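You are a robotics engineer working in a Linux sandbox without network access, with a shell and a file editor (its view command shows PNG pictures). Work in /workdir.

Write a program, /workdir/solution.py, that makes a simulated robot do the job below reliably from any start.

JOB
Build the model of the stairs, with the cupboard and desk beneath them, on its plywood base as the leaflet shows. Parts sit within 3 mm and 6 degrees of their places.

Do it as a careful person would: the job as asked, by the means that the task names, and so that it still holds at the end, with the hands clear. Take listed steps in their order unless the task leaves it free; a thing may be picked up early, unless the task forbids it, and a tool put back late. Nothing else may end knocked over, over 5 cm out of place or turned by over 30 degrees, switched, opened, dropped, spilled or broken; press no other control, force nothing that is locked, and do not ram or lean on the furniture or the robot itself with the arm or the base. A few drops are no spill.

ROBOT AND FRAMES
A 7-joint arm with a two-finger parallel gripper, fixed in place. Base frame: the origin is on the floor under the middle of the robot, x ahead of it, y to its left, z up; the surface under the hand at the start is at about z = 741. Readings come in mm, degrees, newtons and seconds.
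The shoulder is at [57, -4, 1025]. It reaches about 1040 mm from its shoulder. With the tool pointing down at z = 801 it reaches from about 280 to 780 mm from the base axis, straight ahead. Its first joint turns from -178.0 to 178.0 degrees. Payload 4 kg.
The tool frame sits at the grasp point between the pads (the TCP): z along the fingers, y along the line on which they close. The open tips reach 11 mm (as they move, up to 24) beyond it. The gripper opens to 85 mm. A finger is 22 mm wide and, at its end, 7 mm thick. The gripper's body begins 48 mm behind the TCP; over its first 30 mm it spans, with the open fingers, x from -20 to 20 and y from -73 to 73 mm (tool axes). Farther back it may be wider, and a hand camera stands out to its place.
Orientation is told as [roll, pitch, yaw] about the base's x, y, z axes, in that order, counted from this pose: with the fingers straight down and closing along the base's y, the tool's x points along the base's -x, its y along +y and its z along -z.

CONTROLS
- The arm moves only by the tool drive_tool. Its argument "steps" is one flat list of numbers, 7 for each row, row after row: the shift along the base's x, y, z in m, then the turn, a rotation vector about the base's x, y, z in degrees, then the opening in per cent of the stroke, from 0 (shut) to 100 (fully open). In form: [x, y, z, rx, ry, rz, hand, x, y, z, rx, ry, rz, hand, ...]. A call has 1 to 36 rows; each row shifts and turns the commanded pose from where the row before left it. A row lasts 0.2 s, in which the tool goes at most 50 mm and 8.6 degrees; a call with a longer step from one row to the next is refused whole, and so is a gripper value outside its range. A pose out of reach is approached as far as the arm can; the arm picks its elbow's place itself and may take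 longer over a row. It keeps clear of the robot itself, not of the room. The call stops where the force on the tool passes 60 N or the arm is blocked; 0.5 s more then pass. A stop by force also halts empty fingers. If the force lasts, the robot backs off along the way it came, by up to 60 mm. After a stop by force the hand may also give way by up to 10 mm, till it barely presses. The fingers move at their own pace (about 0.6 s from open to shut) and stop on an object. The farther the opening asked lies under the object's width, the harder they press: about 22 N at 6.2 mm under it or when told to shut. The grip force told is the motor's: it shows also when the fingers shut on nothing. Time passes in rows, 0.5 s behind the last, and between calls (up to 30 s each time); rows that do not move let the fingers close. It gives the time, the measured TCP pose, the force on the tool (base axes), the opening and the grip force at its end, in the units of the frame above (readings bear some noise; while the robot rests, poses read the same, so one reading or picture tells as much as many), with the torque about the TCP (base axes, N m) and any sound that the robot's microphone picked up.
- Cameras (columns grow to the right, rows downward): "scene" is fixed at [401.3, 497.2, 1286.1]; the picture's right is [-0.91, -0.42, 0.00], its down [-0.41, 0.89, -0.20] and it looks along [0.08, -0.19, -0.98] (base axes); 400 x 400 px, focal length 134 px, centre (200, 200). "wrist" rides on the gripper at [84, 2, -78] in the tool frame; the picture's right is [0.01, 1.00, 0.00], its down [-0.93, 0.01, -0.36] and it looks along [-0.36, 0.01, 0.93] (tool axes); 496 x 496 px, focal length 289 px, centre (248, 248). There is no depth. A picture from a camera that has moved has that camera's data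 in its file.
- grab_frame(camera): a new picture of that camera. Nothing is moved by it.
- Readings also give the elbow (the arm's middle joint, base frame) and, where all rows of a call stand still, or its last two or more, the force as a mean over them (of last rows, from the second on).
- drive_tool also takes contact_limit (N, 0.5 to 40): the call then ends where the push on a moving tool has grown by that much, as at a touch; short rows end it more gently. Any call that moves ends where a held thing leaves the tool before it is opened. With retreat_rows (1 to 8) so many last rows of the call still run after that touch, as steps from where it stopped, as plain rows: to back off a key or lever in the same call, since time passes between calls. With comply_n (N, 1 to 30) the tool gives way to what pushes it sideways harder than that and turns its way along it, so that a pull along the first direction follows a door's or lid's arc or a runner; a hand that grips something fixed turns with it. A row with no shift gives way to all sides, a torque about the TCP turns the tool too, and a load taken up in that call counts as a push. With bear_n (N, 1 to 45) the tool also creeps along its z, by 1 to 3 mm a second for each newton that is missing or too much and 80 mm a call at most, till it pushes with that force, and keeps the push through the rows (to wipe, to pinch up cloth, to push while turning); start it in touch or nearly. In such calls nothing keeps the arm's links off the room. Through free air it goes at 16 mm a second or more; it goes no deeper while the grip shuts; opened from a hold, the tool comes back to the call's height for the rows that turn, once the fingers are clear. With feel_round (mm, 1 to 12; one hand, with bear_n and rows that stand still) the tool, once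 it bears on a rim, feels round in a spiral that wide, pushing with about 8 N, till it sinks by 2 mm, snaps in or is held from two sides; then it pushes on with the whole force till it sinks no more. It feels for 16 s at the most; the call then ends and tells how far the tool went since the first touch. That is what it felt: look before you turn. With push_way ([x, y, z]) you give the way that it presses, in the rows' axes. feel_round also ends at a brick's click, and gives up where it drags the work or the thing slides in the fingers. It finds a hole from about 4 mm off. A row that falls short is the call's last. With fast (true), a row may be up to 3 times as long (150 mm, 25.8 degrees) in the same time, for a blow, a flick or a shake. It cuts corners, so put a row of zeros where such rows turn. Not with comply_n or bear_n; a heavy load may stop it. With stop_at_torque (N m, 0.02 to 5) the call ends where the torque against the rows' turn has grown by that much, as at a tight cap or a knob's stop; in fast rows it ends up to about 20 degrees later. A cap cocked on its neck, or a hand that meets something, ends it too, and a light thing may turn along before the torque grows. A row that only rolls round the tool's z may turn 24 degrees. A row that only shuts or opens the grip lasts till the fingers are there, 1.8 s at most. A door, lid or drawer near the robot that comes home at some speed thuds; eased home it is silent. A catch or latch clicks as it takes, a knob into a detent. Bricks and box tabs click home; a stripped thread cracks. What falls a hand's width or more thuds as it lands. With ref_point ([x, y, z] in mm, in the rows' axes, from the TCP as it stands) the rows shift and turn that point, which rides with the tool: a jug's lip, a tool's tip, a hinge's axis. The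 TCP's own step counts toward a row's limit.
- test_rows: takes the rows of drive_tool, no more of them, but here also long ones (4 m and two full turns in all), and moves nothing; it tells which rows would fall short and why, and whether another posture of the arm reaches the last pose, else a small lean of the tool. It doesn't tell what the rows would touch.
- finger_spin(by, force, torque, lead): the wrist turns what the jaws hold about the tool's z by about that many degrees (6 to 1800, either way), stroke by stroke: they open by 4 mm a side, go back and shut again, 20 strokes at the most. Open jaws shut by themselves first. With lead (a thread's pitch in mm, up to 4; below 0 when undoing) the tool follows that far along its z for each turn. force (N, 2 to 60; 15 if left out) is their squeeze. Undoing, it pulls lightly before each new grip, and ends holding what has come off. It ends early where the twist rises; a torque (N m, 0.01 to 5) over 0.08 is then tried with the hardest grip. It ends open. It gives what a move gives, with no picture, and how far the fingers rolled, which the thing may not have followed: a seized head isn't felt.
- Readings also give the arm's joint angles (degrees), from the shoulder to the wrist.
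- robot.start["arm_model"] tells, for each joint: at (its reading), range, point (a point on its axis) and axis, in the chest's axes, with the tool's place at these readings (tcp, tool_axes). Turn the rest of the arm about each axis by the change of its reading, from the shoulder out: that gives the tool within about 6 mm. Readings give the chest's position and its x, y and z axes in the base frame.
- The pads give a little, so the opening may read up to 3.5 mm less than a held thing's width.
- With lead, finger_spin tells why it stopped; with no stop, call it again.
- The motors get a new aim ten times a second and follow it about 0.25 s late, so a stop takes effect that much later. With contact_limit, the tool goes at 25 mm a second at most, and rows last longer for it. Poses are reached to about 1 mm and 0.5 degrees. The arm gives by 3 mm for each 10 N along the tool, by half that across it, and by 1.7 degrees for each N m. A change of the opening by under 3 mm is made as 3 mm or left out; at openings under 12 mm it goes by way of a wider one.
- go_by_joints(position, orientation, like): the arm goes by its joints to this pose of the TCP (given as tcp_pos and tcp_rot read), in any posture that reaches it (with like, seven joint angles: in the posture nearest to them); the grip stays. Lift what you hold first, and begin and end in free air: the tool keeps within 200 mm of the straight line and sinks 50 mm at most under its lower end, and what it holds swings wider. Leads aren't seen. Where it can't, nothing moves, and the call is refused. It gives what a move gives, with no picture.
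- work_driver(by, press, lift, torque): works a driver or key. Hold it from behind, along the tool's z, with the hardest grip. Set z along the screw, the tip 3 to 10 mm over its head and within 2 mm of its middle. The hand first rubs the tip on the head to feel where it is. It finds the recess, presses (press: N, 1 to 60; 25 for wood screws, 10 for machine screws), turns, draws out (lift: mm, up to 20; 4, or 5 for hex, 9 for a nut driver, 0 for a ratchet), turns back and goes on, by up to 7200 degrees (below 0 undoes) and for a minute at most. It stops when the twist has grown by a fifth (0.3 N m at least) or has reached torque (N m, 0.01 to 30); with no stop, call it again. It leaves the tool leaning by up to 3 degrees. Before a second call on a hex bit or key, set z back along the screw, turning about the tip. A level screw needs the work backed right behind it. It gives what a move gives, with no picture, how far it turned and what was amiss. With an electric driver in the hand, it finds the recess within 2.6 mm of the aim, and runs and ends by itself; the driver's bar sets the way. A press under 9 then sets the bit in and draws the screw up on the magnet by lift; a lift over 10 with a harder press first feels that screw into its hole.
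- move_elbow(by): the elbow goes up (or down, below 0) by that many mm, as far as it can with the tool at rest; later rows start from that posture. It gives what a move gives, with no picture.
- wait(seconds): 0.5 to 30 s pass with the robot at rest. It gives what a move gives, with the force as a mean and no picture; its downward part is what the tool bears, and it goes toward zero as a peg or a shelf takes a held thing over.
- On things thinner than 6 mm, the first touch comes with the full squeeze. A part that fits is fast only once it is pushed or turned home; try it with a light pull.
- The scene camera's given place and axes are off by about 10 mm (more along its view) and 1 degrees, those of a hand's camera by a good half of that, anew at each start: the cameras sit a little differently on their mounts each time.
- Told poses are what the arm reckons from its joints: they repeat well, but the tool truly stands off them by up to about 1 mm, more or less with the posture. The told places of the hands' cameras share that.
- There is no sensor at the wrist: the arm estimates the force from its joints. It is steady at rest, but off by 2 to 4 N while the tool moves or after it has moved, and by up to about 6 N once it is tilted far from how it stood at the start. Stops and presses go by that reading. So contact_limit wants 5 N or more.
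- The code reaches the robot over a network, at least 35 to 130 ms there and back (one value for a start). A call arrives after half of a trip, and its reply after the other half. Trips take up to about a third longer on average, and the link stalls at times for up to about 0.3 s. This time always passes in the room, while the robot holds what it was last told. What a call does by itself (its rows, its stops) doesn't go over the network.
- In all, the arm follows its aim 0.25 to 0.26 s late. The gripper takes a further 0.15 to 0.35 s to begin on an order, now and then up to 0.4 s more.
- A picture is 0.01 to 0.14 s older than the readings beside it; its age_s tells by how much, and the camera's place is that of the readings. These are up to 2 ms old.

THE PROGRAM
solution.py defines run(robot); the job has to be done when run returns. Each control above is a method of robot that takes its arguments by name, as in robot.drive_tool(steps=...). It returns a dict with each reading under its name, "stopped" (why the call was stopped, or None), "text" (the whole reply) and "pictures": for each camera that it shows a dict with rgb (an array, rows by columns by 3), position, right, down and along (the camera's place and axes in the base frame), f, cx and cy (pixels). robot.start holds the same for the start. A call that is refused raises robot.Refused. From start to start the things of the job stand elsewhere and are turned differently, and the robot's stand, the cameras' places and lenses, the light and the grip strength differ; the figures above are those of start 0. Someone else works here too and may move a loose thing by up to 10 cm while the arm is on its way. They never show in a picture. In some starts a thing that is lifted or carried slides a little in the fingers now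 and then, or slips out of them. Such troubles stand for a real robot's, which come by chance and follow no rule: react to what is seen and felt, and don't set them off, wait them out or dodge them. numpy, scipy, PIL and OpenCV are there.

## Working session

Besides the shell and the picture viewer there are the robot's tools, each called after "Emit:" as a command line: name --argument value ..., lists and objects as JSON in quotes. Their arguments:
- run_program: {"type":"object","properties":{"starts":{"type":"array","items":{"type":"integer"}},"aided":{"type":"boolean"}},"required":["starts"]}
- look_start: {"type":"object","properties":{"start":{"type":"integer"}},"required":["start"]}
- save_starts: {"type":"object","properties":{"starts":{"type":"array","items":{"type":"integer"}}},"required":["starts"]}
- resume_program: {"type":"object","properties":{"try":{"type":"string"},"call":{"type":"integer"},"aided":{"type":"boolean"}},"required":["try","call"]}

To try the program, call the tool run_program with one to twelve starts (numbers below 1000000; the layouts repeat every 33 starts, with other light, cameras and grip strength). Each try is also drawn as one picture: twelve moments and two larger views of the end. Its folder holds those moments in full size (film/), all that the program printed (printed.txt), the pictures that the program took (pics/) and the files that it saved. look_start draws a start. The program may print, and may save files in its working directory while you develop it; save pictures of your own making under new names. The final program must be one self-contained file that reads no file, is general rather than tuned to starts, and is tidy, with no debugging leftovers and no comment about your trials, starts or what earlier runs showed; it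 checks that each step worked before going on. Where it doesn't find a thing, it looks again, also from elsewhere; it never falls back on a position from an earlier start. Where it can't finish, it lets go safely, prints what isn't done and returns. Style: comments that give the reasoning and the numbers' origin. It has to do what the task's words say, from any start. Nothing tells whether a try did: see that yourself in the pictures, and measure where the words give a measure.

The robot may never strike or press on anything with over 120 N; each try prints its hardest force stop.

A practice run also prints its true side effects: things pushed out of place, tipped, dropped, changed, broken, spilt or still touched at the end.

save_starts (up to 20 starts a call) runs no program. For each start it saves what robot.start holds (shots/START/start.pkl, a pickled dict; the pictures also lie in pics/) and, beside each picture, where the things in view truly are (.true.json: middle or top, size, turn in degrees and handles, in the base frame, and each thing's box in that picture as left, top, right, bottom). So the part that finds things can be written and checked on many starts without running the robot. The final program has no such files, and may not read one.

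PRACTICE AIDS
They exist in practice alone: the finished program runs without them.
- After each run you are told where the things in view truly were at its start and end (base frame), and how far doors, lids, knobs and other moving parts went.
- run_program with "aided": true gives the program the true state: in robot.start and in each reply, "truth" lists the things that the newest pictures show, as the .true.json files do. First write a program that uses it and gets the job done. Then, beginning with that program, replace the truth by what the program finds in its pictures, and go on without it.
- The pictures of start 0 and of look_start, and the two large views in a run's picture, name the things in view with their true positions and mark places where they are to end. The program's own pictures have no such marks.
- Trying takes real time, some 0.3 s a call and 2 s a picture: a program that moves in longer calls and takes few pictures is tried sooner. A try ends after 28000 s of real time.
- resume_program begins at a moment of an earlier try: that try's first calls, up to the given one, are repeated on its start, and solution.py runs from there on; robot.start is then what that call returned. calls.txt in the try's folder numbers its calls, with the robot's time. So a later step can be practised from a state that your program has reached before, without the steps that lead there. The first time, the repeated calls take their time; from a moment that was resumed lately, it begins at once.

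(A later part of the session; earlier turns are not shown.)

```bash
cd /workdir; ls; ls src tools; wc -l src/*.py; cat build.sh; sed -n 1,260p src/90_builder.py
```

```text
build.sh
core.py
data
final.py
final_037.py
keep
pics
runs
shots
solution.py
src
start0
tools
v
src:
00_doc.py
05_dev.py
10_geometry.py
20_models.py
25_plan.py
30_vision.py
40_search.py
50_arm.py
60_bench.py
70_finder.py
80_hands.py
85_nudge.py
90_builder.py

tools:
ba.py
chk.py
col.py
dev.py
devlog.py
dr.py
dr2.py
dr3.py
e1.py
e2.py
e3.py
e4.py
e5.py
e6.py
e7.py
e8.py
e9.py
ed.py
f.sh
final.py
geo.py
hb.py
hr.py
land.py
lint.py
m1.py
m2.py
m3.py
m4.py
m5.py
m6.py
m7.py
mont.py
mosaic.py
mv.py
pfit.py
pv.py
racks.py
res.py
s2.py
see.py
show.py
sl.py
sl2.py
sl3.py
sm.py
st.py
st2.py
t1.py
t10.py
t11.py
t12.py
t13.py
t14.py
t15.py
t16.py
t17.py
t18.py
t19.py
t2.py
t20.py
t21.py
t22.py
t23.py
t24.py
t25.py
t26.py
t27.py
t28.py
t29.py
t3.py
t30.py
t31.py
t32.py
t33.py
t4.py
t40.py
t41.py
t42.py
t43.py
t44.py
t45.py
t46.py
t47.py
t48.py
t49.py
t5.py
t50.py
t51.py
t52.py
t53.py
t6.py
t60.py
t61.py
t62.py
t63.py
t7.py
t8.py
t9.py
top.py
tr.py
why.py
xlib.py
    16 src/00_doc.py
    18 src/05_dev.py
   266 src/10_geometry.py
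   132 src/20_models.py
   169 src/25_plan.py
   209 src/30_vision.py
   203 src/40_search.py
   168 src/50_arm.py
   345 src/60_bench.py
   273 src/70_finder.py
   329 src/80_hands.py
   183 src/85_nudge.py
   312 src/90_builder.py
  2623 total
#!/bin/sh
# build.sh [dev file]: core.py = the program; solution.py = program (+ dev file)
cd /workdir; cat src/*.py > core.py
if [ -n "$1" ]; then cat core.py tools/devlog.py "$@" > solution.py; else cp core.py solution.py; fi
# ----------------------------------------------------------------------------
# Building.
# ----------------------------------------------------------------------------

def is_small(part, off):
    """Whether an offset from a part's place lies well inside the job's 3 mm and 6 degrees."""
    if part.kind is TREADS:         # till its post is in, it can swing on its pin as far as the next riser lets it
        off = turn(-np.clip(bearing(off[:2, 0]), -8, 8) * EZ, STRING_Y * EY) @ off
    angle = norm(turn_between(np.eye(4), off)) if part.shape.flat_sided else angle_between(off[:3, 2], EZ)
    return norm(apply(off, part.shape.centre) - part.shape.centre) < 2.5 and angle < 4


def leant(part, angle):
    """A stair part's pose in the model frame when the strings lean in their slots by an angle about x.

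    The treads stay level and go along with the strings' steps; the posts lean about half as much.
    """
    x, y, z = part.place[:3, 3]
    if part.kind in STRINGS:
        return turn(angle * EX, (x, y, z)) @ part.place
    height = np.interp(x, STEP_X, STEP_Z)
    own = (part.kind is not TREADS) * EX / 2 - (part.kind is RAILS) * EZ * RISE / RUN
    return shift(0, -np.radians(angle) * height, 1) @ turn(angle * own, (x, y, height)) @ part.place


class Builder(Nudger):

    def sight(self, part, view):
        """The model frame as this view shows it, so that the arm's and the camera's errors cancel."""
        members = [(BASE, np.eye(4))] + [(p.shape, inv(self.base) @ p.pose) for p in self.parts if p.fitted]
        found = fit(Group(members), self.base, [view], [1.5, 1.5, 0.3, 0.05, 0.05, 0.4], self.base @ part.place,
                    self.blockers(), (4, 2.5, 1.5, 1.5))
        note(" sight", view.id, found.support, int(found.count), ps(inv(self.base @ part.place) @ found.pose @ part.place))
        for shape, T in members:
            mark(view, shape, found.pose @ T)
        return found.pose

    def swung(self, tread, view, model):
        """How far a tread's free hole is off the string's under it: till its post is in, it swings on its pin."""
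        T, pivot = model @ inv(self.base) @ tread.pose, model @ tread.place @ shift(y=STRING_Y)
        freedom, blockers = [0.3, 0.3, 0.05, 0.05, 0.05, 3], self.blockers([tread])
        fits = [(fit(TREAD, turn(angle * EZ, pivot[:3, 3]) @ T, [view], freedom, pivot, blockers), angle)
                for angle in range(-9, 10, 3)]
        found, _ = max(fits, key=lambda tried: tried[0].support - abs(tried[1]) / 100)
        if found.support < 0.8 * self.least_support(tread):
            raise Trouble("the tread does not lie where the post has to go")
        if found.support > 0.6 * TREADS.clear:       # else it is seen too flat on to tell
            tread.pose = self.base @ inv(model) @ found.pose
        off = apply(inv(self.base @ tread.place) @ tread.pose, -STRING_Y * EY)[:2] + (0, STRING_Y)
        note(" swung", found.support, int(found.count), off)
        return off

    def seat(self, part, plan):
        """Lower the held part onto its pins or into its slots. Where it stops high, lift it, look and aim anew."""
        arm, entry, model = self.arm, part.kind.entry, self.base
        place, home = part.place @ part.release @ plan.place.twin, min(entry / 3, 3)

        def tool_at(height, aside=(0, 0)):
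            return model @ shift(*aside, height) @ place @ inv(self.in_hand)

        def height():
            self.check_hold()
            return (inv(model) @ arm.tool @ self.in_hand - place)[2, 3]
        # A tread goes down half a millimetre from the next riser, so a part arrives beside its way if that is roomier.
        room, cloud = self.room(), self.load()
        aside = max(itertools.product((0, -7, 7), repeat=2),
                    key=lambda aside: min(room.hand_gap(tool_at(entry + 16, aside), cloud), 8) - norm(aside) / 7)
        self.carry(tool_at(entry + 16, aside) @ self.in_hand)
        for attempt in range(4):
            view = self.measure_held()
            model = self.sight(part, view)
            mouth = np.zeros(2) if part.shape.flat_sided else self.swung(part.mates[0], view, model)
            arm.glide([tool_at(entry + 3, mouth)])
            self.check_hold()
            note(" hover", ps(inv(model) @ arm.tool @ self.in_hand @ inv(pose((0, 0, 0), place[:3, :3])) - pose(place[:3, 3], np.zeros((3, 3)))), arm.force)
            if attempt == 0:          # the first look is from too high up to go by
                continue
            path = []
            if mouth.any():
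                # The tenon enters the tread and then brings it round over the string's hole.
                path = straight(arm.aim, tool_at(entry - 3, mouth), 1.5)
                path += straight(path[-1], tool_at(entry - 4.5), 2) + [tool_at(entry - 4.5)]
            arm.drive(path + straight(path[-1] if path else arm.aim, tool_at(-7), 1.5), contact_limit=6)
            note(" down", ps(inv(model) @ arm.tool @ self.in_hand @ inv(pose((0, 0, 0), place[:3, :3])) - pose(place[:3, 3], np.zeros((3, 3)))), arm.force, bool(arm.stopped))
            # Slots leave 0.3 mm a side, which is about as true as the arm lands. A steady push
            # comes before feeling round, for on a pin that has entered, that drags the string along.
            for search in ({}, {"feel_round": 2}):
                if height() > home:
                    arm.drive([arm.aim] * (2 if search else 7), bear_n=part.kind.push, push_way=[0, 0, -1], **search)
                    arm.aim = arm.tool
                    note(" felt" if search else " push", ps(inv(model) @ arm.tool @ self.in_hand @ inv(pose((0, 0, 0), place[:3, :3])) - pose(place[:3, 3], np.zeros((3, 3)))), arm.force, bool(arm.stopped))
            if height() < home:
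                return self.let_go(plan.place.opening)
            arm.glide([shift(z=max(entry - height(), 0) + 3) @ arm.aim])
        raise Trouble(f"the {part.kind.name} does not go in")

    def judge(self, part, T):
        """Take it that a part is at pose T. It counts as fitted if that is its place and its mates are in."""
        goal = self.base @ part.place
        T = part.kind.nearest_twin(T, goal)
        part.fitted = is_small(part, inv(goal) @ T) and all(mate.fitted for mate in part.mates)
        part.pose = goal if part.fitted and part.kind is not TREADS else T
        return part.fitted

    def inspect(self, part):
        """See that the part is in its place. If the first glance leaves a doubt, look from all round.

        For the handrail it always does: it shows only the lower end.
        """
        view = self.arm.view()
        model, blockers = self.sight(part, view), self.blockers([part])
        found = fit(part.shape, model @ part.place, [view], [1, 1, 1, 1, 1, 2], blockers=blockers)
        mark(view, part.shape, found.pose)
        note("INSPECT", part.kind.name, found.support, ps(inv(model @ part.place) @ found.pose), against(view, part, model @ part.place))
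        plain = found.support > 0.8 * part.kind.clear and part.kind is not RAILS
        if plain and self.judge(part, self.base @ inv(model) @ found.pose):
            return
        with self.warily(part):
            views = self.look_round(apply(model @ part.place, part.shape.centre), 150 + part.shape.radius)
        score, T = polish(part.shape, model @ part.place, views, blockers)
        for view in views: mark(view, part.shape, T)
        note("SECOND", views[0].id, score, ps(inv(model @ part.place) @ T))
        if score < 0.65 * part.kind.clear:
            raise Trouble(f"the {part.kind.name} is not to be seen in its place")
        if not self.judge(part, T):
            self.review()
            raise Replan(f"the {part.kind.name} does not sit in its place")

    def check_lean(self, views):
        """The strings can tip by 7 degrees in their slots and stay so. If the wall string is hidden, treads tell."""
        stairs = [p for p in self.parts if p.fitted and p.kind in (*STRINGS, TREADS, BALUSTERS, NEWELS, RAILS)]
        if all(p.shape.flat_sided for p in stairs):         # only the posts tie the open string to the rest
            stairs = [p for p in stairs if p.kind is not OPEN_STRINGS]

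        def support(angle):
            things, blockers = [(p.shape, self.base @ leant(p, angle)) for p in stairs], self.blockers(stairs)
            fits = [fit(shape, T, views, [0.5] * 6, None, blockers + [t for t in things if t[1] is not T], (2.5, 1.5))
                    for shape, T in things]
            return sum(f.support * f.count for f in fits) / (1 + sum(f.count for f in fits))
        supports = {angle: support(angle) for angle in (0, -7, -6, 6, 7)}
        angle = max(supports, key=supports.get)
        note("LEAN", angle, *supports.values())
        if supports[angle] > supports[0] + 0.15:
            for part in stairs:
                part.pose, part.fitted = self.base @ leant(part, angle), False

    def review(self):
        """Look the model over, for a fall or a hard try may have upset a part that was in its place."""
        with self.warily():
            views = self.look_model_over()
        self.check_lean(views)
        for part in [p for p in self.parts if p.fitted]:
            blockers, least = self.blockers([part]), 0.65 * part.kind.clear
            found = fit(part.shape, part.pose, views, [1, 1, 1, 1, 1, 2], blockers=blockers)
            off = inv(self.base @ part.place) @ found.pose
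            note("REVIEW", part.kind.name, found.support, int(found.count), ps(off), views[0].id)
            for view in views: mark(view, part.shape, found.pose)
            # Much is hidden by now, so a part has to be seen plainly to be off, or to be gone.
            if found.count > 80 and (found.support < least or not is_small(part, off)):
                score, T = polish(part.shape, part.pose, views, blockers)
                note(" doubt", score, ps(inv(self.base @ part.place) @ T))
                if score > max(least, min(found.support, least) + 0.1):
                    self.judge(part, T)
                elif found.support < least / 2:
                    self.find_again(part)
                    self.judge(part, part.pose)

    def straighten(self, part):
        """Right a string that leans in its slots without lifting it, for others may rest on it. Else False."""
        arm, off = self.arm, inv(self.base @ part.place) @ part.pose
        if norm(off[:3, 3]) > 4 or norm(turn_between(np.eye(4), off)) > 12:
            return False
        along = [p for p in self.parts[::-1] if not p.fitted and p.pose is not None
                 and norm((p.pose - self.base @ p.place)[:3, 3]) < 35]
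        treads, room = [p for p in along if part in p.mates], self.room(along)
        laden = any(part in p.mates and (p.fitted or p in along) for p in self.parts)
        if self.tries.total() > 1 and not laden:
            return False
        for handle in treads * (part.kind is WALL_STRINGS) + [part]:       # a tread brings it along by its pin
            place = self.base @ handle.place
            plan = best_plan(handle.kind, self.holds(handle, handle.pose), self.holds(handle, place, room))
            if plan:
                self.pick(handle, plan)
                tool = handle.kind.nearest_twin(place, handle.pose) @ inv(self.in_hand)
                arm.drive(straight(arm.aim, tool, 2) + straight(tool, shift(z=-5) @ tool, 1.5), contact_limit=10)
                note("STRAIGHTEN", ps(inv(tool) @ arm.tool), arm.force)
                self.let_go(plan.pick.opening)
                for other in along[::-1]:     # what leant with it has come back with it, as far as a look bears out
                    self.judge(other, self.base @ other.place)
                self.review()
                return True
        if laden:
            raise Stuck(f"the {part.kind.name} leans where the hand cannot right it")
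        return False

    def alike(self, part):
        """The loose parts that can stand in for a part. One that lies on the model or on another has to go first."""
        def on_top(p):
            points = apply(p.pose, p.shape.skin)
            return in_sight(points, points[0] - 1e4 * EZ, self.things([p])).mean() < 0.9
        loose = [p for p in self.parts if p.kind is part.kind and not p.fitted and p.pose is not None]
        return list(filter(on_top, loose)) or loose

    def choose(self, part):
        """Let the like part that is easiest to get at be this one. Gives its plan, or None."""
        final = self.final_holds(part)
        plans = [(best_plan(p.kind, self.holds(p, p.pose), final), p) for p in self.alike(part)]
        plan, best = min(plans, key=lambda option: option[0].cost if option[0] else np.inf)
        part.pose, best.pose = best.pose, part.pose
        return plan

    def bring_within_reach(self, part):
        """For a part that no grip takes straight to its place."""
        moves = self.regrip, self.nudge, self.clear_way, functools.partial(self.nudge, surely=False)
        for move, T in itertools.product(moves, [p.pose for p in self.alike(part)]):
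            other = next(p for p in self.parts if p.pose is T)
            part.pose, other.pose = other.pose, part.pose
            if move(part):
                return
        raise Stuck(f"the {part.kind.name} lies where the hand cannot take it")

    def strays(self, part):
        """Loose parts of other kinds that lie on the model and have to come off it first, the highest first."""
        def place(p):
            return apply(inv(self.base) @ p.pose, p.shape.centre)
        loose = [p for p in self.parts if p.kind is not part.kind and not p.fitted and p.pose is not None]
        return sorted((p for p in loose if (abs(place(p)) < BASE.high)[:2].all()), key=lambda p: -place(p)[2])

    def work_on(self, part):
        """Fit a part, or do the next thing that has to be done before it can be taken."""
        if not self.alike(part):
            self.find_again(part)
        if part.kind in STRINGS and self.straighten(part) or any(self.regrip(stray) for stray in self.strays(part)):
            return
        plan = self.choose(part)
        if plan:
            self.pick(part, plan)
            self.seat(part, plan)
            self.inspect(part)
        else:
            self.bring_within_reach(part)

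    def recover(self, part):
        """After trouble: put back what is held, find the part that was in work, and see to the model."""
        at_model = BASE.distance(apply(inv(self.base), self.arm.tool[None, :3, 3]) * (1, 1, 0))[0] < 100
        if self.held is not None:
            self.put_back()
        lost = part if self.handled is None or self.handled.fitted else self.handled
        self.find_again(lost)
        self.judge(lost, lost.pose)
        if at_model:
            self.review()

    def build(self):
        """Work on the first part that is not in its place, till a last look finds them all in."""
        turns, trouble, current = collections.Counter(), None, None
        for part in iter(lambda: next((p for p in self.parts if not p.fitted), None), None):
            turns[part] += 1
            if part is not current:
                current, self.tries, self.misses = part, collections.Counter(), 0
```

```bash
cd /workdir; sed -n 260,312p src/90_builder.py; cat src/85_nudge.py; cat tools/ed.py; cat tools/e2.py tools/e9.py
```

```text
                current, self.tries, self.misses = part, collections.Counter(), 0
                checkpoint(self, str(self.parts.index(part)) + "b" * (turns[part] > 1))
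            if turns[part] > 24:
                raise Stuck(f"the {part.kind.name} could not be fitted")
            try:
                if trouble is None or isinstance(trouble, Replan):
                    self.work_on(part)
                else:
                    self.recover(part)
                trouble = None
                if all(p.fitted for p in self.parts):
                    checkpoint(self, "19")
                    self.review()
            except Trouble as error:
                note("TROUBLE", error)
                checkpoint(self, f"{self.parts.index(part)}t{turns[part]}")
                print(f"Trouble: {error}.")
                trouble = error
                if isinstance(error, Stuck):      # a fresh look or a tighter grip may help, but not many
                    turns[part], self.misses = turns[part] + 5, 0

    def stand_clear(self):
        """Let go of whatever is still held and take the hand away from the work."""
        if self.held is not None:
            self.put_back()
        if self.base is not None:
            self.rise()

    def prepare(self):
        self.find_base()
        self.unknown = UNSEEN
        self.calibrate()
        views = self.overview()
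        self.find_leaflet(views)
        self.find_parts(views)
        for part in self.parts:
            if part.pose is None:
                with contextlib.suppress(Trouble):      # it may come to light as others are taken away
                    self.find_again(part)
        self.unknown = []


def run(robot):
    builder = Builder(robot, leaflet_steps())
    try:
        builder.prepare()
        builder.build()
    except (Trouble, robot.Refused) as error:
        print(f"Stopped: {error}.")
    finally:
        builder.stand_clear()
    missing = [part.kind.name for part in builder.parts if not part.fitted]
    print(f"Not done; still to be fitted: {', '.join(missing)}." if missing else "All parts are seen in their places.")
# ----------------------------------------------------------------------------
# Nudging a part that lies where no grip fits, with the fingers nearly shut.
# ----------------------------------------------------------------------------

# motions take the part, step by step, to `after`. A pusher has to be `aside` of its middle; None if none can do it.
Slide = collections.namedtuple("Slide", "cost name way aside motions before after")
# The tool's path begins in free air over its second pose.
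Stroke = collections.namedtuple("Stroke", "opening path presses")
NARROW = 13.0         # the least opening that the fingers go to directly
FINGERTIPS = np.array([(x, side * (NARROW / 2 + y), tip_reach(NARROW)) for side in (-1, 1)
                       for x in np.linspace(-0.5, 0.5, 23) * FINGER_WIDTH for y in np.linspace(0, 7.5, 8)])


class Nudger(Picker):

    def slides(self, room, part):
        """Ways for a part to slide, roll or turn along which it meets nothing.

        A push through the middle goes straight. One at a distance y from it also turns the part, by y / r**2
        a millimetre, where r is the part's mean radius (the usual model of sliding with friction).
        """
        shape, T = part.shape, part.pose
        points, centre, spin = apply(T, shape.cloud), apply(T, shape.balance), np.degrees((0.55 * shape.radius) ** -2)
        level = turn(turn_onto(part.kind.up(T), EZ), centre) @ T
        level = shift(z=-room.height(apply(level, shape.corners))) @ level
        others = Room([thing for thing in room.obstacles if thing[0] not in RACKS + [BASE]], self.top)
        least, sunk = min(others.gap(points) - 0.5, 5), min(room.gap(points), 0) - 0.5
        stride, axis = 10 if shape.flat_sided else 5, min(level[:3, :3].T, key=lambda axis: abs(axis[2]))
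        for side, share in itertools.product(range(0, 360, 45), (0, -0.6, 0.6, None)):
            middle = pose(centre) @ turn((bearing(axis) + side) * EZ)
            if share is None and side < 90:
                aside, step = None, turn((10 if side else -10) * EZ)
            elif share is not None and side % 90 == 0:
                aside = share * apply(inv(middle), points)[:, 1].max()
                step = shift(x=stride) @ turn(-stride * aside * spin * EZ)
            elif share == 0 and shape.flat_sided:
                aside, step = None, shift(x=stride)
            else:
                continue
            step, motions, after = middle @ step @ inv(middle), [np.eye(4)], T
            for n in range(1, 6 if share else 19):
                motions, before = motions + [step @ motions[-1]], after
                after = self.settled(shape, motions[-1] @ level)
                if apply(after - before, shape.balance)[2] > 2 or others.gap(apply(after, shape.cloud)) < least:
                    after = step @ before       # it cannot lie down there, but may still be propped up
                    if room.gap(apply(after, shape.cloud)) < sunk:
                        break
                if self.off_mat(after) > self.off_mat(before) + 1:
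                    break
                if n in (2, 3, 4, 6, 9, 13, 18):
                    # Where a part is turned or ends propped up, the outcome is less sure.
                    doubt = (share != 0) + angle_between(part.kind.up(after), EZ) / 10
                    name = round(bearing(middle[:2, 0]) / 45) % 8, share
                    yield Slide(n / 5 + doubt, name, middle, aside, motions, before, after)

    def fingertips(self, way, opening):
        """The tool's poses, with the fingertips at the origin of `way`, in which the hand may nudge; upright first."""
        outward = np.cross(unit((way[:3, 3] - SHOULDER) * (1, 1, 0)), EZ)
        tilts = [outward * a for a in (0, 10, 20, 30, 40)]
        tilts += [way[:3, :3] @ v * a for a in (15, 30, 45) for v in circle(0, 0, 0, 1, 8)]
        return [pose(way[:3, 3]) @ turn(tilt) @ hand_axes(bearing(way[:2, 0]) + quarter) @ shift(z=-tip_reach(opening))
                for tilt in tilts for quarter in (180, 0, 90, 270)]

    def pushes(self, room, part, slide):
        """The strokes that would bring a slide about by pushing on the part's side."""
        fingers, ahead = finger_cloud(NARROW), slide.way[:3, 0]
        if slide.aside is None or part.kind.up(part.pose) @ ahead < -0.15:       # it would ride up
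            return
        local = apply(inv(slide.way) @ part.pose, part.shape.cloud)
        near = local[abs(local[:, 1] - slide.aside) < FINGER_WIDTH / 2]
        edge = near[near[:, 0] < near[:, 0].min() + 4].min(0)
        start = slide.way @ shift(edge[0], slide.aside + np.sign(slide.aside) * FINGER_WIDTH / 2, edge[2])
        foot, way_in = room.height(start[None, :3, 3]), np.vstack([fingers - back * EZ for back in (0, 15, 35)])

        def gap(tool):
            return part.shape.distance(apply(inv(part.pose) @ tool, way_in)).min()
        for tool, height in itertools.product(self.fingertips(start, NARROW), (max(foot - 3, 0), foot + 1.5)):
            tool = shift(z=height - room.height(apply(tool, fingers))) @ tool
            while slack(tool) > 0 and gap(tool) < 2.5:
                tool = pose(-1.5 * ahead) @ tool
            if gap(shift(z=-3) @ tool) > gap(tool) - 1.3:       # fingers that overhang a part would tip it over
                path = [pose((M @ start - start)[:3, 3] + 3.5 * ahead) @ tool for M in slide.motions]
                yield Stroke(NARROW, [tool @ shift(z=-35), tool] + path, False)

    def rolls(self, room, part, slide):
        """The strokes that would roll a post under the fingertips. These slope where the hand has to lean away."""
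        shape, axis = part.shape, part.pose[:3, 2] @ slide.way[:3, :3]
        if shape.flat_sided or slide.aside != 0 or abs(axis[1]) < 0.98:
            return
        radius, height = -shape.distance(shape.balance[None])[0], room.height(slide.way[:3, 3])
        for behind, lean in itertools.product((19, 11, 6, 4), (0, 12, 20, 28, 36, 45)):
            for heading, roll in itertools.product(range(0, 360, 15) if lean else [0], range(0, 360, 45)):
                tool = turn(heading * EZ) @ turn(lean * EY) @ hand_axes(roll)
                x, y, z = apply(tool, FINGERTIPS).T
                dx = -behind - x.min()
                lifts = np.where(abs(x + dx) < radius, np.sqrt(abs(radius ** 2 - (x + dx) ** 2)) - z, -np.inf)
                touch = lifts.argmax()
                sine = (x[touch] + dx) / radius
                if abs(sine) < 0.55 and height + lifts[touch] + z.min() > 3:
                    # The fingers go along with the post, and as far again down their own slope.
                    tool = slide.way @ shift(dx, -y[touch], lifts[touch]) @ tool
                    path = [shift(z=-max(sine, 0) * min(norm(M[:3, 3]), behind + 2)) @ M @ M @ tool
                            for M in slide.motions]
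                    yield Stroke(NARROW, [shift(z=25) @ tool] + path, True)

    def drags(self, room, part, slide):
        """The strokes that would bring a slide about by pressing on a low, level part.

        It follows because the pads grip better than the mat. To turn it, both fingers have to press, and far apart.
        """
        shape, ahead, top = part.shape, slide.way[:3, 0], apply(part.pose, part.shape.corners)[:, 2].max()
        if slide.aside or top > self.top[2, 3] + 36 or angle_between(part.kind.up(part.pose), EZ) > 9:
            return
        turns = slide.motions[1][0, 0] < 0.999
        if not shape.flat_sided and not turns and abs(part.pose[:3, 2] @ ahead) < 0.5:       # it would roll
            return
        for opening in (66, 36) if turns else (NARROW,):
            fingers = finger_cloud(opening)
            for tool, offset in itertools.product(self.fingertips(slide.way, opening), (0, 6, 12)):
                if slack(tool) < -15:
                    continue
                tips = apply(tool, fingers)
                tips = tips[tips[:, 2] < tips[:, 2].min() + 0.6]
                dx, dy, _ = slide.way[:3, 3] - tips.mean(0) + offset * ahead
                tool = shift(dx, dy, top - tips[:, 2].min()) @ tool
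                for _ in range(8):
                    gaps = shape.distance(apply(inv(part.pose) @ tool, fingers))
                    tool = shift(z=-np.clip(gaps.min(), 0, 2 * shape.flat_sided)) @ tool
                if not turns or np.ptp(fingers[gaps < gaps.min() + 0.8, 1]) > opening:
                    yield Stroke(opening, [shift(z=25) @ tool] + [M @ tool for M in slide.motions], True)

    def plan_nudge(self, part, surely):
        """The best slide and its stroke, or None. Unless it has to help surely, it need only give room or reach."""
        room, clearance, best = self.room([part]), self.clearances(self.blockers([part])), (np.inf, None)
        grip_cost = functools.partial(self.grip_cost, part, onward=self.any_prospect(part), room=room)

        def outlook(slide):
            if surely:        # best if it is enough even when it falls a step short
                cost = grip_cost(slide.after)
                return cost if np.isinf(cost) else np.clip(grip_cost(slide.before), cost, cost + 3)
            strain = abs(norm((slide.after[:3, 3] - SHOULDER)[:2]) - 550) / 20
            free = clearance(apply(inv(self.top) @ slide.after, part.shape.corners)[None, :, :2])
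            return 2 + strain + 20 * ramp(free, 60, 0).mean()

        def is_free(stroke):
            return all(slack(T) > 0 and room.gap(apply(T, finger_cloud(stroke.opening))) > 0.5 and room.arm_gap(T) > 1
                       for T in stroke.path[1:] + stroke.path[:1])
        for slide in sorted(self.slides(room, part), key=lambda slide: slide.cost):
            for presses, strokes in ((True, self.drags), (True, self.rolls), (False, self.pushes)):
                # A part that is pressed on follows more truly than one that is pushed.
                cost = slide.cost + 1.5 * (not presses) + self.tries[slide.name, presses] ** 2 * (1 if surely else 4)
                stroke = cost + 2 < best[0] and next(filter(is_free, strokes(room, part, slide)), None)
                if stroke:
                    best = min(best, (cost + outlook(slide), (slide, stroke)), key=lambda option: option[0])
        return best[1]

    def nudge(self, part, surely=True):
        """Push or drag a part to where it can be gripped. False if there is no way to."""
        arm, plan = self.arm, self.plan_nudge(part, surely)
        if plan is None:
            return False
        (slide, (opening, (above, start, *path), presses)), self.handled = plan, part
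        note("slide", surely, f"DRAG{opening:.0f}" if presses else "push", slide.name, len(slide.motions) - 1, ps(inv(self.top) @ part.pose), ps(inv(self.top) @ slide.after), ps(inv(self.top) @ start))
        self.tries[slide.name, presses] += 1
        arm.set_grip(opening)
        self.travel(above)
        self.remeasure(part, [arm.view()])
        if presses:
            arm.drive(straight(above, shift(z=-6) @ start, 2), contact_limit=5)
        else:
            arm.drive(straight(above, start, 5), contact_limit=8)
        short = (arm.tool - start)[2, 3]
        if short < 2.5:
            press = shift(z=presses * (short - 2.5))       # some 6 N
            arm.drive([press @ T for T in [start] * presses + path], contact_limit=15)
        note(" slid", short, arm.force, ps(inv(path[-1]) @ arm.tool), arm.stopped)
        clear = pose((0, 0, 5) if presses else -4 * slide.way[:3, 0]) @ arm.aim
        arm.glide([arm.aim, clear, clear, pose((above - start)[:3, 3]) @ clear])
        part.pose = slide.after
        self.find_again(part)
        return True


def sub(f,*pairs):
    import glob
    f,=glob.glob(f'/workdir/src/{f}*');s=open(f).read()
    for a,b in zip(pairs[::2],pairs[1::2]):
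        if isinstance(a,tuple):
            i=s.index(a[0]);j=s.index(a[1],i) if a[1] else len(s);s=s[:i]+b+s[j:]
        else:
            assert s.count(a)==1,(s.count(a),a);s=s.replace(a,b)
    open(f,'w').write(s)
_prepare=Builder.prepare;_run=run;_B=Builder
def run(robot):
    global Builder
    b=begin(robot);Builder=lambda *a:b
    if RESUME: b.prepare=lambda:None
    try: _run(b.arm.robot)
    except Exception: note(traceback.format_exc());print(traceback.format_exc()[-300:])
    checkpoint(b,'end');finish(b)
# staged slides at the lift, and staged put-backs of posts (practice of the recovery only)
_way_out=Builder.way_out;_carry=Builder.carry
def way_out(self):
    way=_way_out(self);p=self.held;arm=self.arm
    if not hasattr(arm,'rng'): arm.rng=np.random.default_rng(int(abs(self.base[0,3])*1000))
    p.n=getattr(p,'n',0)+1;d=0
    pts=apply(self.in_hand,np.vstack([p.shape.cloud,p.shape.skin]));pts=pts[abs(pts[:,0])<11];over=tip_reach(arm.opening)-pts[:,2].min()
    steep=arm.aim[2,2]<-0.95
    if not p.shape.flat_sided and p.n<3 and p.pose[2,2]>.9: d=arm.rng.uniform(3,(20 if p.n==1 else 11) if steep else 8)
    elif p.kind is RAILS and p.n==2: d=arm.rng.uniform(3,9)
    elif p.kind is not RAILS and p.n==1 and over>8 and arm.rng.random()<.4: d=arm.rng.uniform(3,min(over-4,18 if steep else 8))
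    if d and len(way)==2:
        g=arm.grip;arm.set_grip(arm.opening+7);arm.glide([shift(z=d)@arm.aim]);arm.set_grip(g);arm.drive([arm.aim]);note('STAGED',d,over,arm.opening)
        return [arm.aim,way[1]]
    return way
def carry(self,T):
    _carry(self,T);p=self.held
    if not p.shape.flat_sided and p.n==1 and self.arm.rng.random()<.25: raise Trouble('STAGED put back')
Builder.way_out=way_out;Builder.carry=carry
print=lambda *a:(note('PRINT',*a),None if str(a[0]).startswith('Trouble') else __import__('builtins').print(*a))
```

```bash
cd /workdir; cat src/80_hands.py
```

```text
# ----------------------------------------------------------------------------
# Taking parts.
# ----------------------------------------------------------------------------

Access = collections.namedtuple("Access", "cost twin opening stop", defaults=[None] * 3)
Plan = collections.namedtuple("Plan", "cost grip pick place")
Stop = collections.namedtuple("Stop", "cost release rest put")
NO_ACCESS = Access(np.inf)
LIFT = TENON + 7         # takes any part out of its rack


def best_plan(kind, picks, places):
    """The grip that best serves both for taking a part and for putting it down, or None."""
    best = Plan(np.inf, None, None, None)
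    for k, grip in enumerate(kind.grips):
        if grip.cost + 1 < best.cost and grip.cost + picks(k).cost < best.cost:
            best = min(best, Plan(grip.cost + picks(k).cost + places(k).cost, grip, picks(k), places(k)),
                       key=lambda plan: plan.cost)
    return best if best.grip else None


class Picker(Finder):

    def access(self, room, T, kind, grip, sides, least):
        """The best way for the hand to hold a part at pose T by a grip, and to come or go with open fingers."""
        unseen = bool(kind.ends) and not self.arm.shows(apply(inv(grip.pose), kind.ends)).any()
        options, doubt = [], 4 * unseen + self.tries[id(grip)] ** 2 / 4
        for k, twin in enumerate(kind.twins):
            tool = T @ twin @ grip.pose
            # The tips may skim the mat: the arm gives way by a millimetre for 2 N.
            if norm(wrist_of(tool)) > LONGEST or room.height(apply(tool, finger_cloud(grip.width))) < -1.2:
                continue
            spare = min(slack(tool), slack(shift(z=kind.entry + 22) @ tool), slack(tool @ shift(z=-35)))
            if spare > 0:
                off_side = min((abs(wrap(bearing(tool[:2, 0]) - self.heading(s))) for s in sides), default=0)
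                j5, _, j7 = np.abs(posture(tool)[0][4:])
                awkward = angle_between(tool[:3, 2], -EZ) / 60 + ramp(j5, 80, 120) + j7 / 300 + ramp(spare, 20, 0)
                reversed_ = k > 0 and kind.shape.flat_sided
                options.append((awkward + off_side / 60 + 1.2 * reversed_ + doubt, twin, tool))
        best = NO_ACCESS
        for cost, twin, tool in sorted(options, key=lambda option: option[0]):
            way = [tool @ shift(z=-back) for back in (0, 12, 24, 40)]
            if cost < best.cost and room.gap(apply(tool, finger_cloud(grip.width))) > 0.2 and all(
                    room.arm_gap(U) > 0 for U in way[::3]):
                for play in (8, 5, 3):
                    opening = grip.width + 2 * play
                    gap = min(play, *(room.gap(apply(U, finger_cloud(opening))) for U in way))
                    if room.height(apply(tool, finger_cloud(opening))) > -1.5 and gap > least:
                        best = min(best, Access(cost + 4 / (gap + 0.5), twin, opening), key=lambda a: a.cost)
        return best

    def holds(self, part, T, room=None, sides=()):
        """The access to a part at pose T, as a function of the grip's number.

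        `sides` are given for its place in the model. Elsewhere, fingers that keep missing it have to get more room.
        """
        room, least = room or self.room([part]), 0.5 + (0 if sides else 4 * ramp(self.misses, 1, 3))
        return functools.cache(lambda k: self.access(room, T, part.kind, part.kind.grips[k], sides, least))

    def final_holds(self, part):
        holds = self.holds(part, self.base @ part.place @ part.release, sides=part.kind.camera)
        return lambda k: NO_ACCESS if part.kind.grips[k].rough else holds(k)

    def grip_cost(self, part, T, onward, room=None):
        """How hard it would be to pick a part up at pose T by a grip that gets it further."""
        plan = best_plan(part.kind, self.holds(part, T, room), onward)
        return plan.cost if plan else np.inf

    def remeasure(self, part, views):
        """Refine a resting part's pose. The newest view alone has to bear it out: the part may have been moved."""
        kind, shape, blockers = part.kind, part.shape, self.blockers([part])

        def scored(start):
            T = fit(shape, start, views, [4, 4, len(views), 1, 1, 4], blockers=blockers).pose
            return fit(shape, T, views[-1:], [0.3] * 6, blockers=blockers, reaches=(1.5,)).support, T
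        score, T = scored(part.pose)
        note(" remeasure", views[-1].id, score, ps(inv(self.base) @ T))
        mark(views[-1], shape, T)
        if len(views) == 1:
            starts = [T] + [pose(d * way) @ part.pose for d in (7, 14) for way in circle(0, 0, 0, 1, 8)
                            if score < 0.8 * kind.clear]
            starts += [start @ kind.decoy for start in starts if kind.decoy is not None]
            better, U = max(map(scored, starts), key=lambda s: s[0])
            if better > max(score + 0.05, 0.65 * kind.clear):
                note(" better", better, ps(inv(self.base) @ U))
                part.pose = U
                raise Replan(f"the {kind.name} lies a little otherwise than it seemed to")
        if score < self.least_support(part):
            raise Trouble(f"the {kind.name} is not where it was")
        part.pose = T

    def pick(self, part, plan):
        arm, grip, self.handled = self.arm, plan.grip, part
        part.pose = part.pose @ plan.pick.twin
        self.tries[id(grip)] += 1
        note("pick", part.kind.name, plan.cost, grip.cost, plan.pick.cost, plan.place.cost, plan.pick.opening, plan.place.opening, ps(grip.pose))

        # The camera on its way in cannot tell depth from a shift along the pads; a look from the side can.
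        tool = part.pose @ grip.pose
        side = bearing(tool[:2, 0]) - np.copysign(80, posture(tool)[0][6])
        views = [self.look_at(apply(part.pose, part.shape.centre), 130 + part.shape.radius, side, 35, part)]
        self.remeasure(part, views)
        overlap = tip_reach(grip.width) - apply(inv(grip.pose), part.shape.cloud)[:, 2].min()
        back = shift(z=-min(overlap, 25) - 12)
        arm.set_grip(plan.pick.opening)
        self.travel(part.pose @ grip.pose @ back)
        views.append(arm.view())
        self.remeasure(part, views)

        tool = part.pose @ grip.pose
        arrived = arm.drive([tool @ back] + straight(tool @ back, tool, 5), contact_limit=8)
        note(" at", ps(inv(tool) @ arm.tool), arm.force)
        if arrived or norm((arm.tool - tool)[:3, 3]) < 2:
            arm.pinch(grip.width)
            if arm.finger_force < 12:         # it has turned to a narrower way across
                arm.pinch(arm.opening)
        note(" shut", arm.opening, ps(inv(tool) @ arm.tool), arm.force, arm.finger_force, arm.grip)
        if not max(grip.width - 4.5, arm.grip + 1.5) < arm.opening < grip.width + 2.5:
            self.misses += 1
            self.withdraw(plan.pick.opening)
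            raise Trouble(f"the fingers did not close on the {part.kind.name}")
        self.held, self.taken = part, (part.pose, plan.pick.opening)
        off = apply(inv(arm.tool), tool[:3, 3]) * (1, 0, 1)         # across their faces the pads centre the part
        self.in_hand = self.gripped = pose(off) @ inv(grip.pose)

    def way_out(self):
        """The corners of the way by which a part that has just been gripped is lifted out of its rack.

        A string may stand jammed askew in one slot. Its other end is raised first, and swung into line with the slot.
        """
        start, part = self.arm.aim, self.held
        skew = (bearing(part.pose[:2, 0]) - self.heading(0)) % 180 - 90
        for slot in apply(self.base, STRING_SLOTS):
            local = apply(inv(part.pose), slot[None])
            if part.kind in STRINGS and part.pose[2, 2] > 0.95 and abs(skew) > 3 and part.shape.distance(local)[0] < 0:
                raised = shift(z=3) @ turn(np.copysign(7, local[0, 0]) * part.pose[:3, 1], slot) @ start
                return [start, raised] + [turn(-skew * EZ, slot) @ T for T in (raised, shift(z=LIFT + 2) @ start)]
        return [start, shift(z=LIFT) @ start]

    def carry(self, T):
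        """Lift the part that has just been gripped, see that it has come along, and bring it to pose T."""
        arm, part, gripped, way = self.arm, self.held, self.gripped, self.way_out()
        corners = self.low_route(way[-1], T @ inv(gripped))
        arm.glide([U for A, B in zip(way, way[1:]) for U in straight(A, B, 6)])
        self.measure_held()
        # A part that has come only half of the way is poorly held, and still in its rack: it gets a new grip.
        pads = (tip_reach(arm.opening) - 10) * EZ
        if norm(apply(self.in_hand @ inv(gripped), pads) - pads) > LIFT / 2:
            arm.drive(straight(arm.aim, shift(z=-LIFT) @ arm.aim, 2), contact_limit=5)
            note(" SET BACK", ps(inv(way[0]) @ arm.tool))
            self.let_go(self.taken[1])
            raise Trouble(f"the {part.kind.name} slid in the fingers")
        self.lift_clear()
        as_planned = corners and self.gripped is gripped and norm((arm.aim - way[-1])[:3, 3]) < 3
        goal = T @ inv(self.in_hand)
        self.travel(goal, corners[:-1] + [goal] if as_planned else None)

    def withdraw(self, opening):
        """Open the fingers and draw them off the part."""
        arm, (_, across, along) = self.arm, abs(self.arm.aim[2, :3])
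        end = arm.aim @ shift(z=-35)
        arm.set_grip(opening)
        # A finger that lies under the part would take it along. So the hand opens on as that finger gains room.
        for _ in range(4 if across > 0.6 else 0):
            arm.drive([arm.aim @ shift(z=-2.5)])
            arm.set_grip(arm.grip + max(5 * along / across, 3.2))
        arm.glide(straight(arm.aim, end, 9))

    def let_go(self, opening):
        arm, part = self.arm, self.held
        part.pose, self.held = arm.tool @ self.in_hand, None
        arm.drive([pose(arm.tool[:3, 3], arm.aim[:3, :3])])      # the arm stops pushing before the fingers part
        self.withdraw(opening)

    def set_down(self, T, opening):
        """Lower the held part to a pose till it touches, and let go."""
        arm = self.arm
        self.travel(shift(z=30) @ T @ inv(self.in_hand))
        with contextlib.suppress(Trouble):
            self.measure_held()
        if self.held is not None:
            tool = T @ inv(self.in_hand)
            arm.drive(straight(shift(z=20) @ tool, shift(z=-6) @ tool, 2), contact_limit=5)
            note(" down", ps(inv(tool) @ arm.tool), arm.force, bool(arm.stopped), "J", np.round(arm.joints), arm.elbow)
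            upright_post = not self.held.shape.flat_sided and T[2, 2] > 0.9
            if upright_post and (arm.tool - tool)[2, 3] > TENON / 2:      # beside its hole it would topple
                arm.drive([arm.aim] * 2, bear_n=self.held.kind.push, push_way=[0, 0, -1], feel_round=4)
                arm.aim = arm.tool
                note(" FELT HOLE", ps(inv(tool) @ arm.tool))
            self.let_go(opening)

    def put_back(self):
        """Let go of the held part where it cannot fall: where it was taken, or else on whatever is under it."""
        arm = self.arm
        with contextlib.suppress(Trouble):
            self.set_down(*self.taken)
        if self.held is not None:
            arm.drive(straight(arm.aim, shift(z=self.top[2, 3] - arm.aim[2, 3]) @ arm.aim, 4), contact_limit=6)
            self.let_go(self.taken[1])

    def settled(self, shape, level):
        """How a part comes to rest on mat, racks and base, from a pose on the mat that may cut through them."""
        points = apply(inv(self.base) @ level, np.vstack([shape.cloud, shape.skin, shape.edges[:, 0]]))
        ground = np.full(len(points), -BASE_THICK)
        for bar in (bar for fixed in RACKS + [BASE] for bar in fixed.opaque):
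            over = bar.distance(points * (1, 1, 0) + (1 - BASE_THICK) * EZ) < -0.7
            ground[over] = np.maximum(ground[over], bar.corners[:, 2].max())
        centre = apply(inv(self.base) @ level, shape.balance)
        arms = np.c_[np.ones(len(points)), (points - centre)[:, :2]]
        tips = [(-0.5, 0.5) if shape.flat_sided else (0, 0)] * 2
        lift, dx, dy = linprog([1, 0, 0], -arms, points[:, 2] - ground, bounds=[(None, None)] + tips).x
        return self.base @ shift(z=lift) @ turn(np.degrees([dy, -dx, 0]), centre) @ inv(self.base) @ level

    def clearances(self, things):
        """A function that tells how far places (x, y) in the model frame are from the things or the bench's edge."""
        corner, cell = np.array([MAT_X[0], MAT_Y[0]]), 3
        bare = np.zeros((np.ptp(MAT_Y) // cell, np.ptp(MAT_X) // cell), np.uint8)
        bare[8:-8, 1:-1] = 1
        for shape, T in things:
            for solid in shape.solids:
                corners = (apply(inv(self.top) @ T, solid.corners)[:, :2] - corner) / cell
                cv2.fillConvexPoly(bare, cv2.convexHull(corners.round().astype(np.int32)), 0)
        distances = cell * cv2.distanceTransform(bare, cv2.DIST_L2, 5)
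        return lambda places: sample(distances, (places - corner) / cell)

    def free_spots(self, part, rest, things, count):
        """For each heading, `count` places on the mat clear of the things, for a part lying as in `rest`.

        The best come first: roomy, within easy reach, off the bench's edge, and on the part's way to the model.
        """
        spots = np.array(list(itertools.product(range(-500, 501, 10), range(-170, 220, 10), [0])))
        places, clearance, found = apply(self.top, spots), self.clearances(things), []
        drawbacks = (norm(places - part.pose[:3, 3]) / 150 + norm(spots) / 300 + 2 * ramp(spots[:, 1], -90, -170)
                     + (norm((places - SHOULDER)[:, :2]) / 100 - 5.2) ** 2)
        for R in (turn(yaw * EZ) for yaw in range(0, 360, 15)):
            free = clearance((spots[:, None] + apply(R @ rest, part.shape.wire[::2, 0]))[..., :2]).min(1)
            turned = norm(turn_between(part.pose, self.top @ R @ rest))
            cost = drawbacks + 25 / np.maximum(free - 6, 1e-3) + turned / 180
            for _ in range(count):
                n = cost.argmin()
                if cost[n] < 25:
                    found.append((cost[n], self.top @ pose(spots[n]) @ R))
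                cost[norm(spots - spots[n]) < 90] = np.inf
        return [T for _, T in sorted(found, key=lambda option: option[0])]

    def stopovers(self, part):
        """Places to put a part down for a new grip, the best first: (pose at release, pose at rest)."""
        kind, shape = part.kind, part.shape
        if kind is RAILS:
            # The bar rights itself from 43 degrees, rolling 5 mm, so the hand need not lie down all the way. Balanced
            # across the emptied post rack it leaves the lower finger most room to let go; the ladder is second best.
            others = Room(self.things([part]), self.top)
            for places, heading in (([(x, -180, 27, 6) for x in (300, 340, 260, 380, 220)], 90),
                                    ([(301, y, 15, 0) for y in (-10, 30, -50)], 0)):
                for roll, skew, (*place, spare), side, sign in itertools.product(
                        (33, 38), (0, 15, -15, 30, -30, 45, -45), places, (0, 180), (-1, 1)):
                    T = self.top @ pose(place) @ turn((heading + side + skew) * EZ)
                    rest = T @ shift(y=5 * sign) @ inv(RAIL_AXES)
                    if others.gap(apply(rest, shape.cloud)) > 12:
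                        yield T @ shift(z=1.8 + spare) @ turn(sign * roll * EX) @ inv(RAIL_AXES), rest
        for k, (release, rest) in enumerate(kind.layings):
            for T in self.free_spots(part, rest, self.blockers([part]), 2 if k > 1 else 4):
                yield T @ release, T @ rest
        for face in kind.faces[1:] if kind in STRINGS else ():      # these may lie across a rack
            for T in self.free_spots(part, face, self.things([part]) + [(POST_RACK, self.base)], 3):
                rest = self.settled(shape, T @ face)
                beside = (self.settled(shape, pose(off) @ T @ face) for off in circle(0, 0, 0, 6, 4))
                if all(norm(turn_between(rest, other)) < 2 for other in beside):
                    yield rest, rest

    def prospects(self, part, suits=lambda T: True):
        """How a part that is held by a grip gets to its place: straight, or by way of 1, 2 or 3 stopovers that suit.

        A fallen part may need more than one, for each turns it by a quarter at most.
        """
        room, prospects = self.room([part]), [self.final_holds(part)]
        stops = [Stop(k / 50, release, rest, self.holds(part, release, room))
                 for k, (release, rest) in enumerate(self.stopovers(part))]

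        def by_a_stop(onward):
            @functools.cache
            def thence(n):
                cost = self.grip_cost(part, stops[n].rest, onward, room)
                return stops[n].cost + cost if cost < np.inf and suits(stops[n].rest) else np.inf

            @functools.cache
            def access(k):
                ways = (stop.put(k)._replace(cost=stop.put(k).cost + thence(n), stop=stop)
                        for n, stop in enumerate(stops) if stop.put(k).cost < np.inf and thence(n) < np.inf)
                return min(itertools.islice(ways, 8), key=lambda way: way.cost, default=NO_ACCESS)
            return access
        for _ in range(3):
            prospects.append(by_a_stop(prospects[-1]))
        return prospects

    def any_prospect(self, part):
        prospects = self.prospects(part)
        return lambda k: next((onward(k) for onward in prospects if onward(k).cost < np.inf), NO_ACCESS)

    def regrip(self, part, suits=lambda T: True):
        """Move a part to a pose that suits and that brings it nearer to being fitted. False if there is no way."""
        here = self.holds(part, part.pose)
        for onward in self.prospects(part, suits)[1:]:
            plan = best_plan(part.kind, here, onward)
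            if plan:
                release = plan.place.stop.release @ plan.place.twin
                note("stopover", plan.cost, ps(inv(self.base) @ release))
                self.pick(part, plan)
                self.carry(shift(z=30) @ release)
                self.set_down(release, plan.place.opening)
                part.pose = plan.place.stop.rest
                return True
        return False

    def clear_way(self, part):
        """Set aside one of up to two loose parts that keep the hand from this one. False if that would not help."""
        def frees(others, T=None):
            """With the first of the others at pose T and the rest gone."""
            obstacles = self.room([part, *others]).obstacles + ([] if T is None else [(others[0].shape, T)])
            return self.grip_cost(part, part.pose, onward, Room(obstacles, self.top)) < np.inf
        onward, loose = self.any_prospect(part), [p for p in self.parts if not p.fitted and p.pose is not None]
        near = [p for p in loose if p is not part and norm((p.pose - part.pose)[:3, 3]) < p.shape.radius + 250]
        for count in (1, 2) if frees(near) else ():
            for others in itertools.permutations(near, count):
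                if frees(others) and self.regrip(others[0], functools.partial(frees, others)):
                    return True
        return False
```

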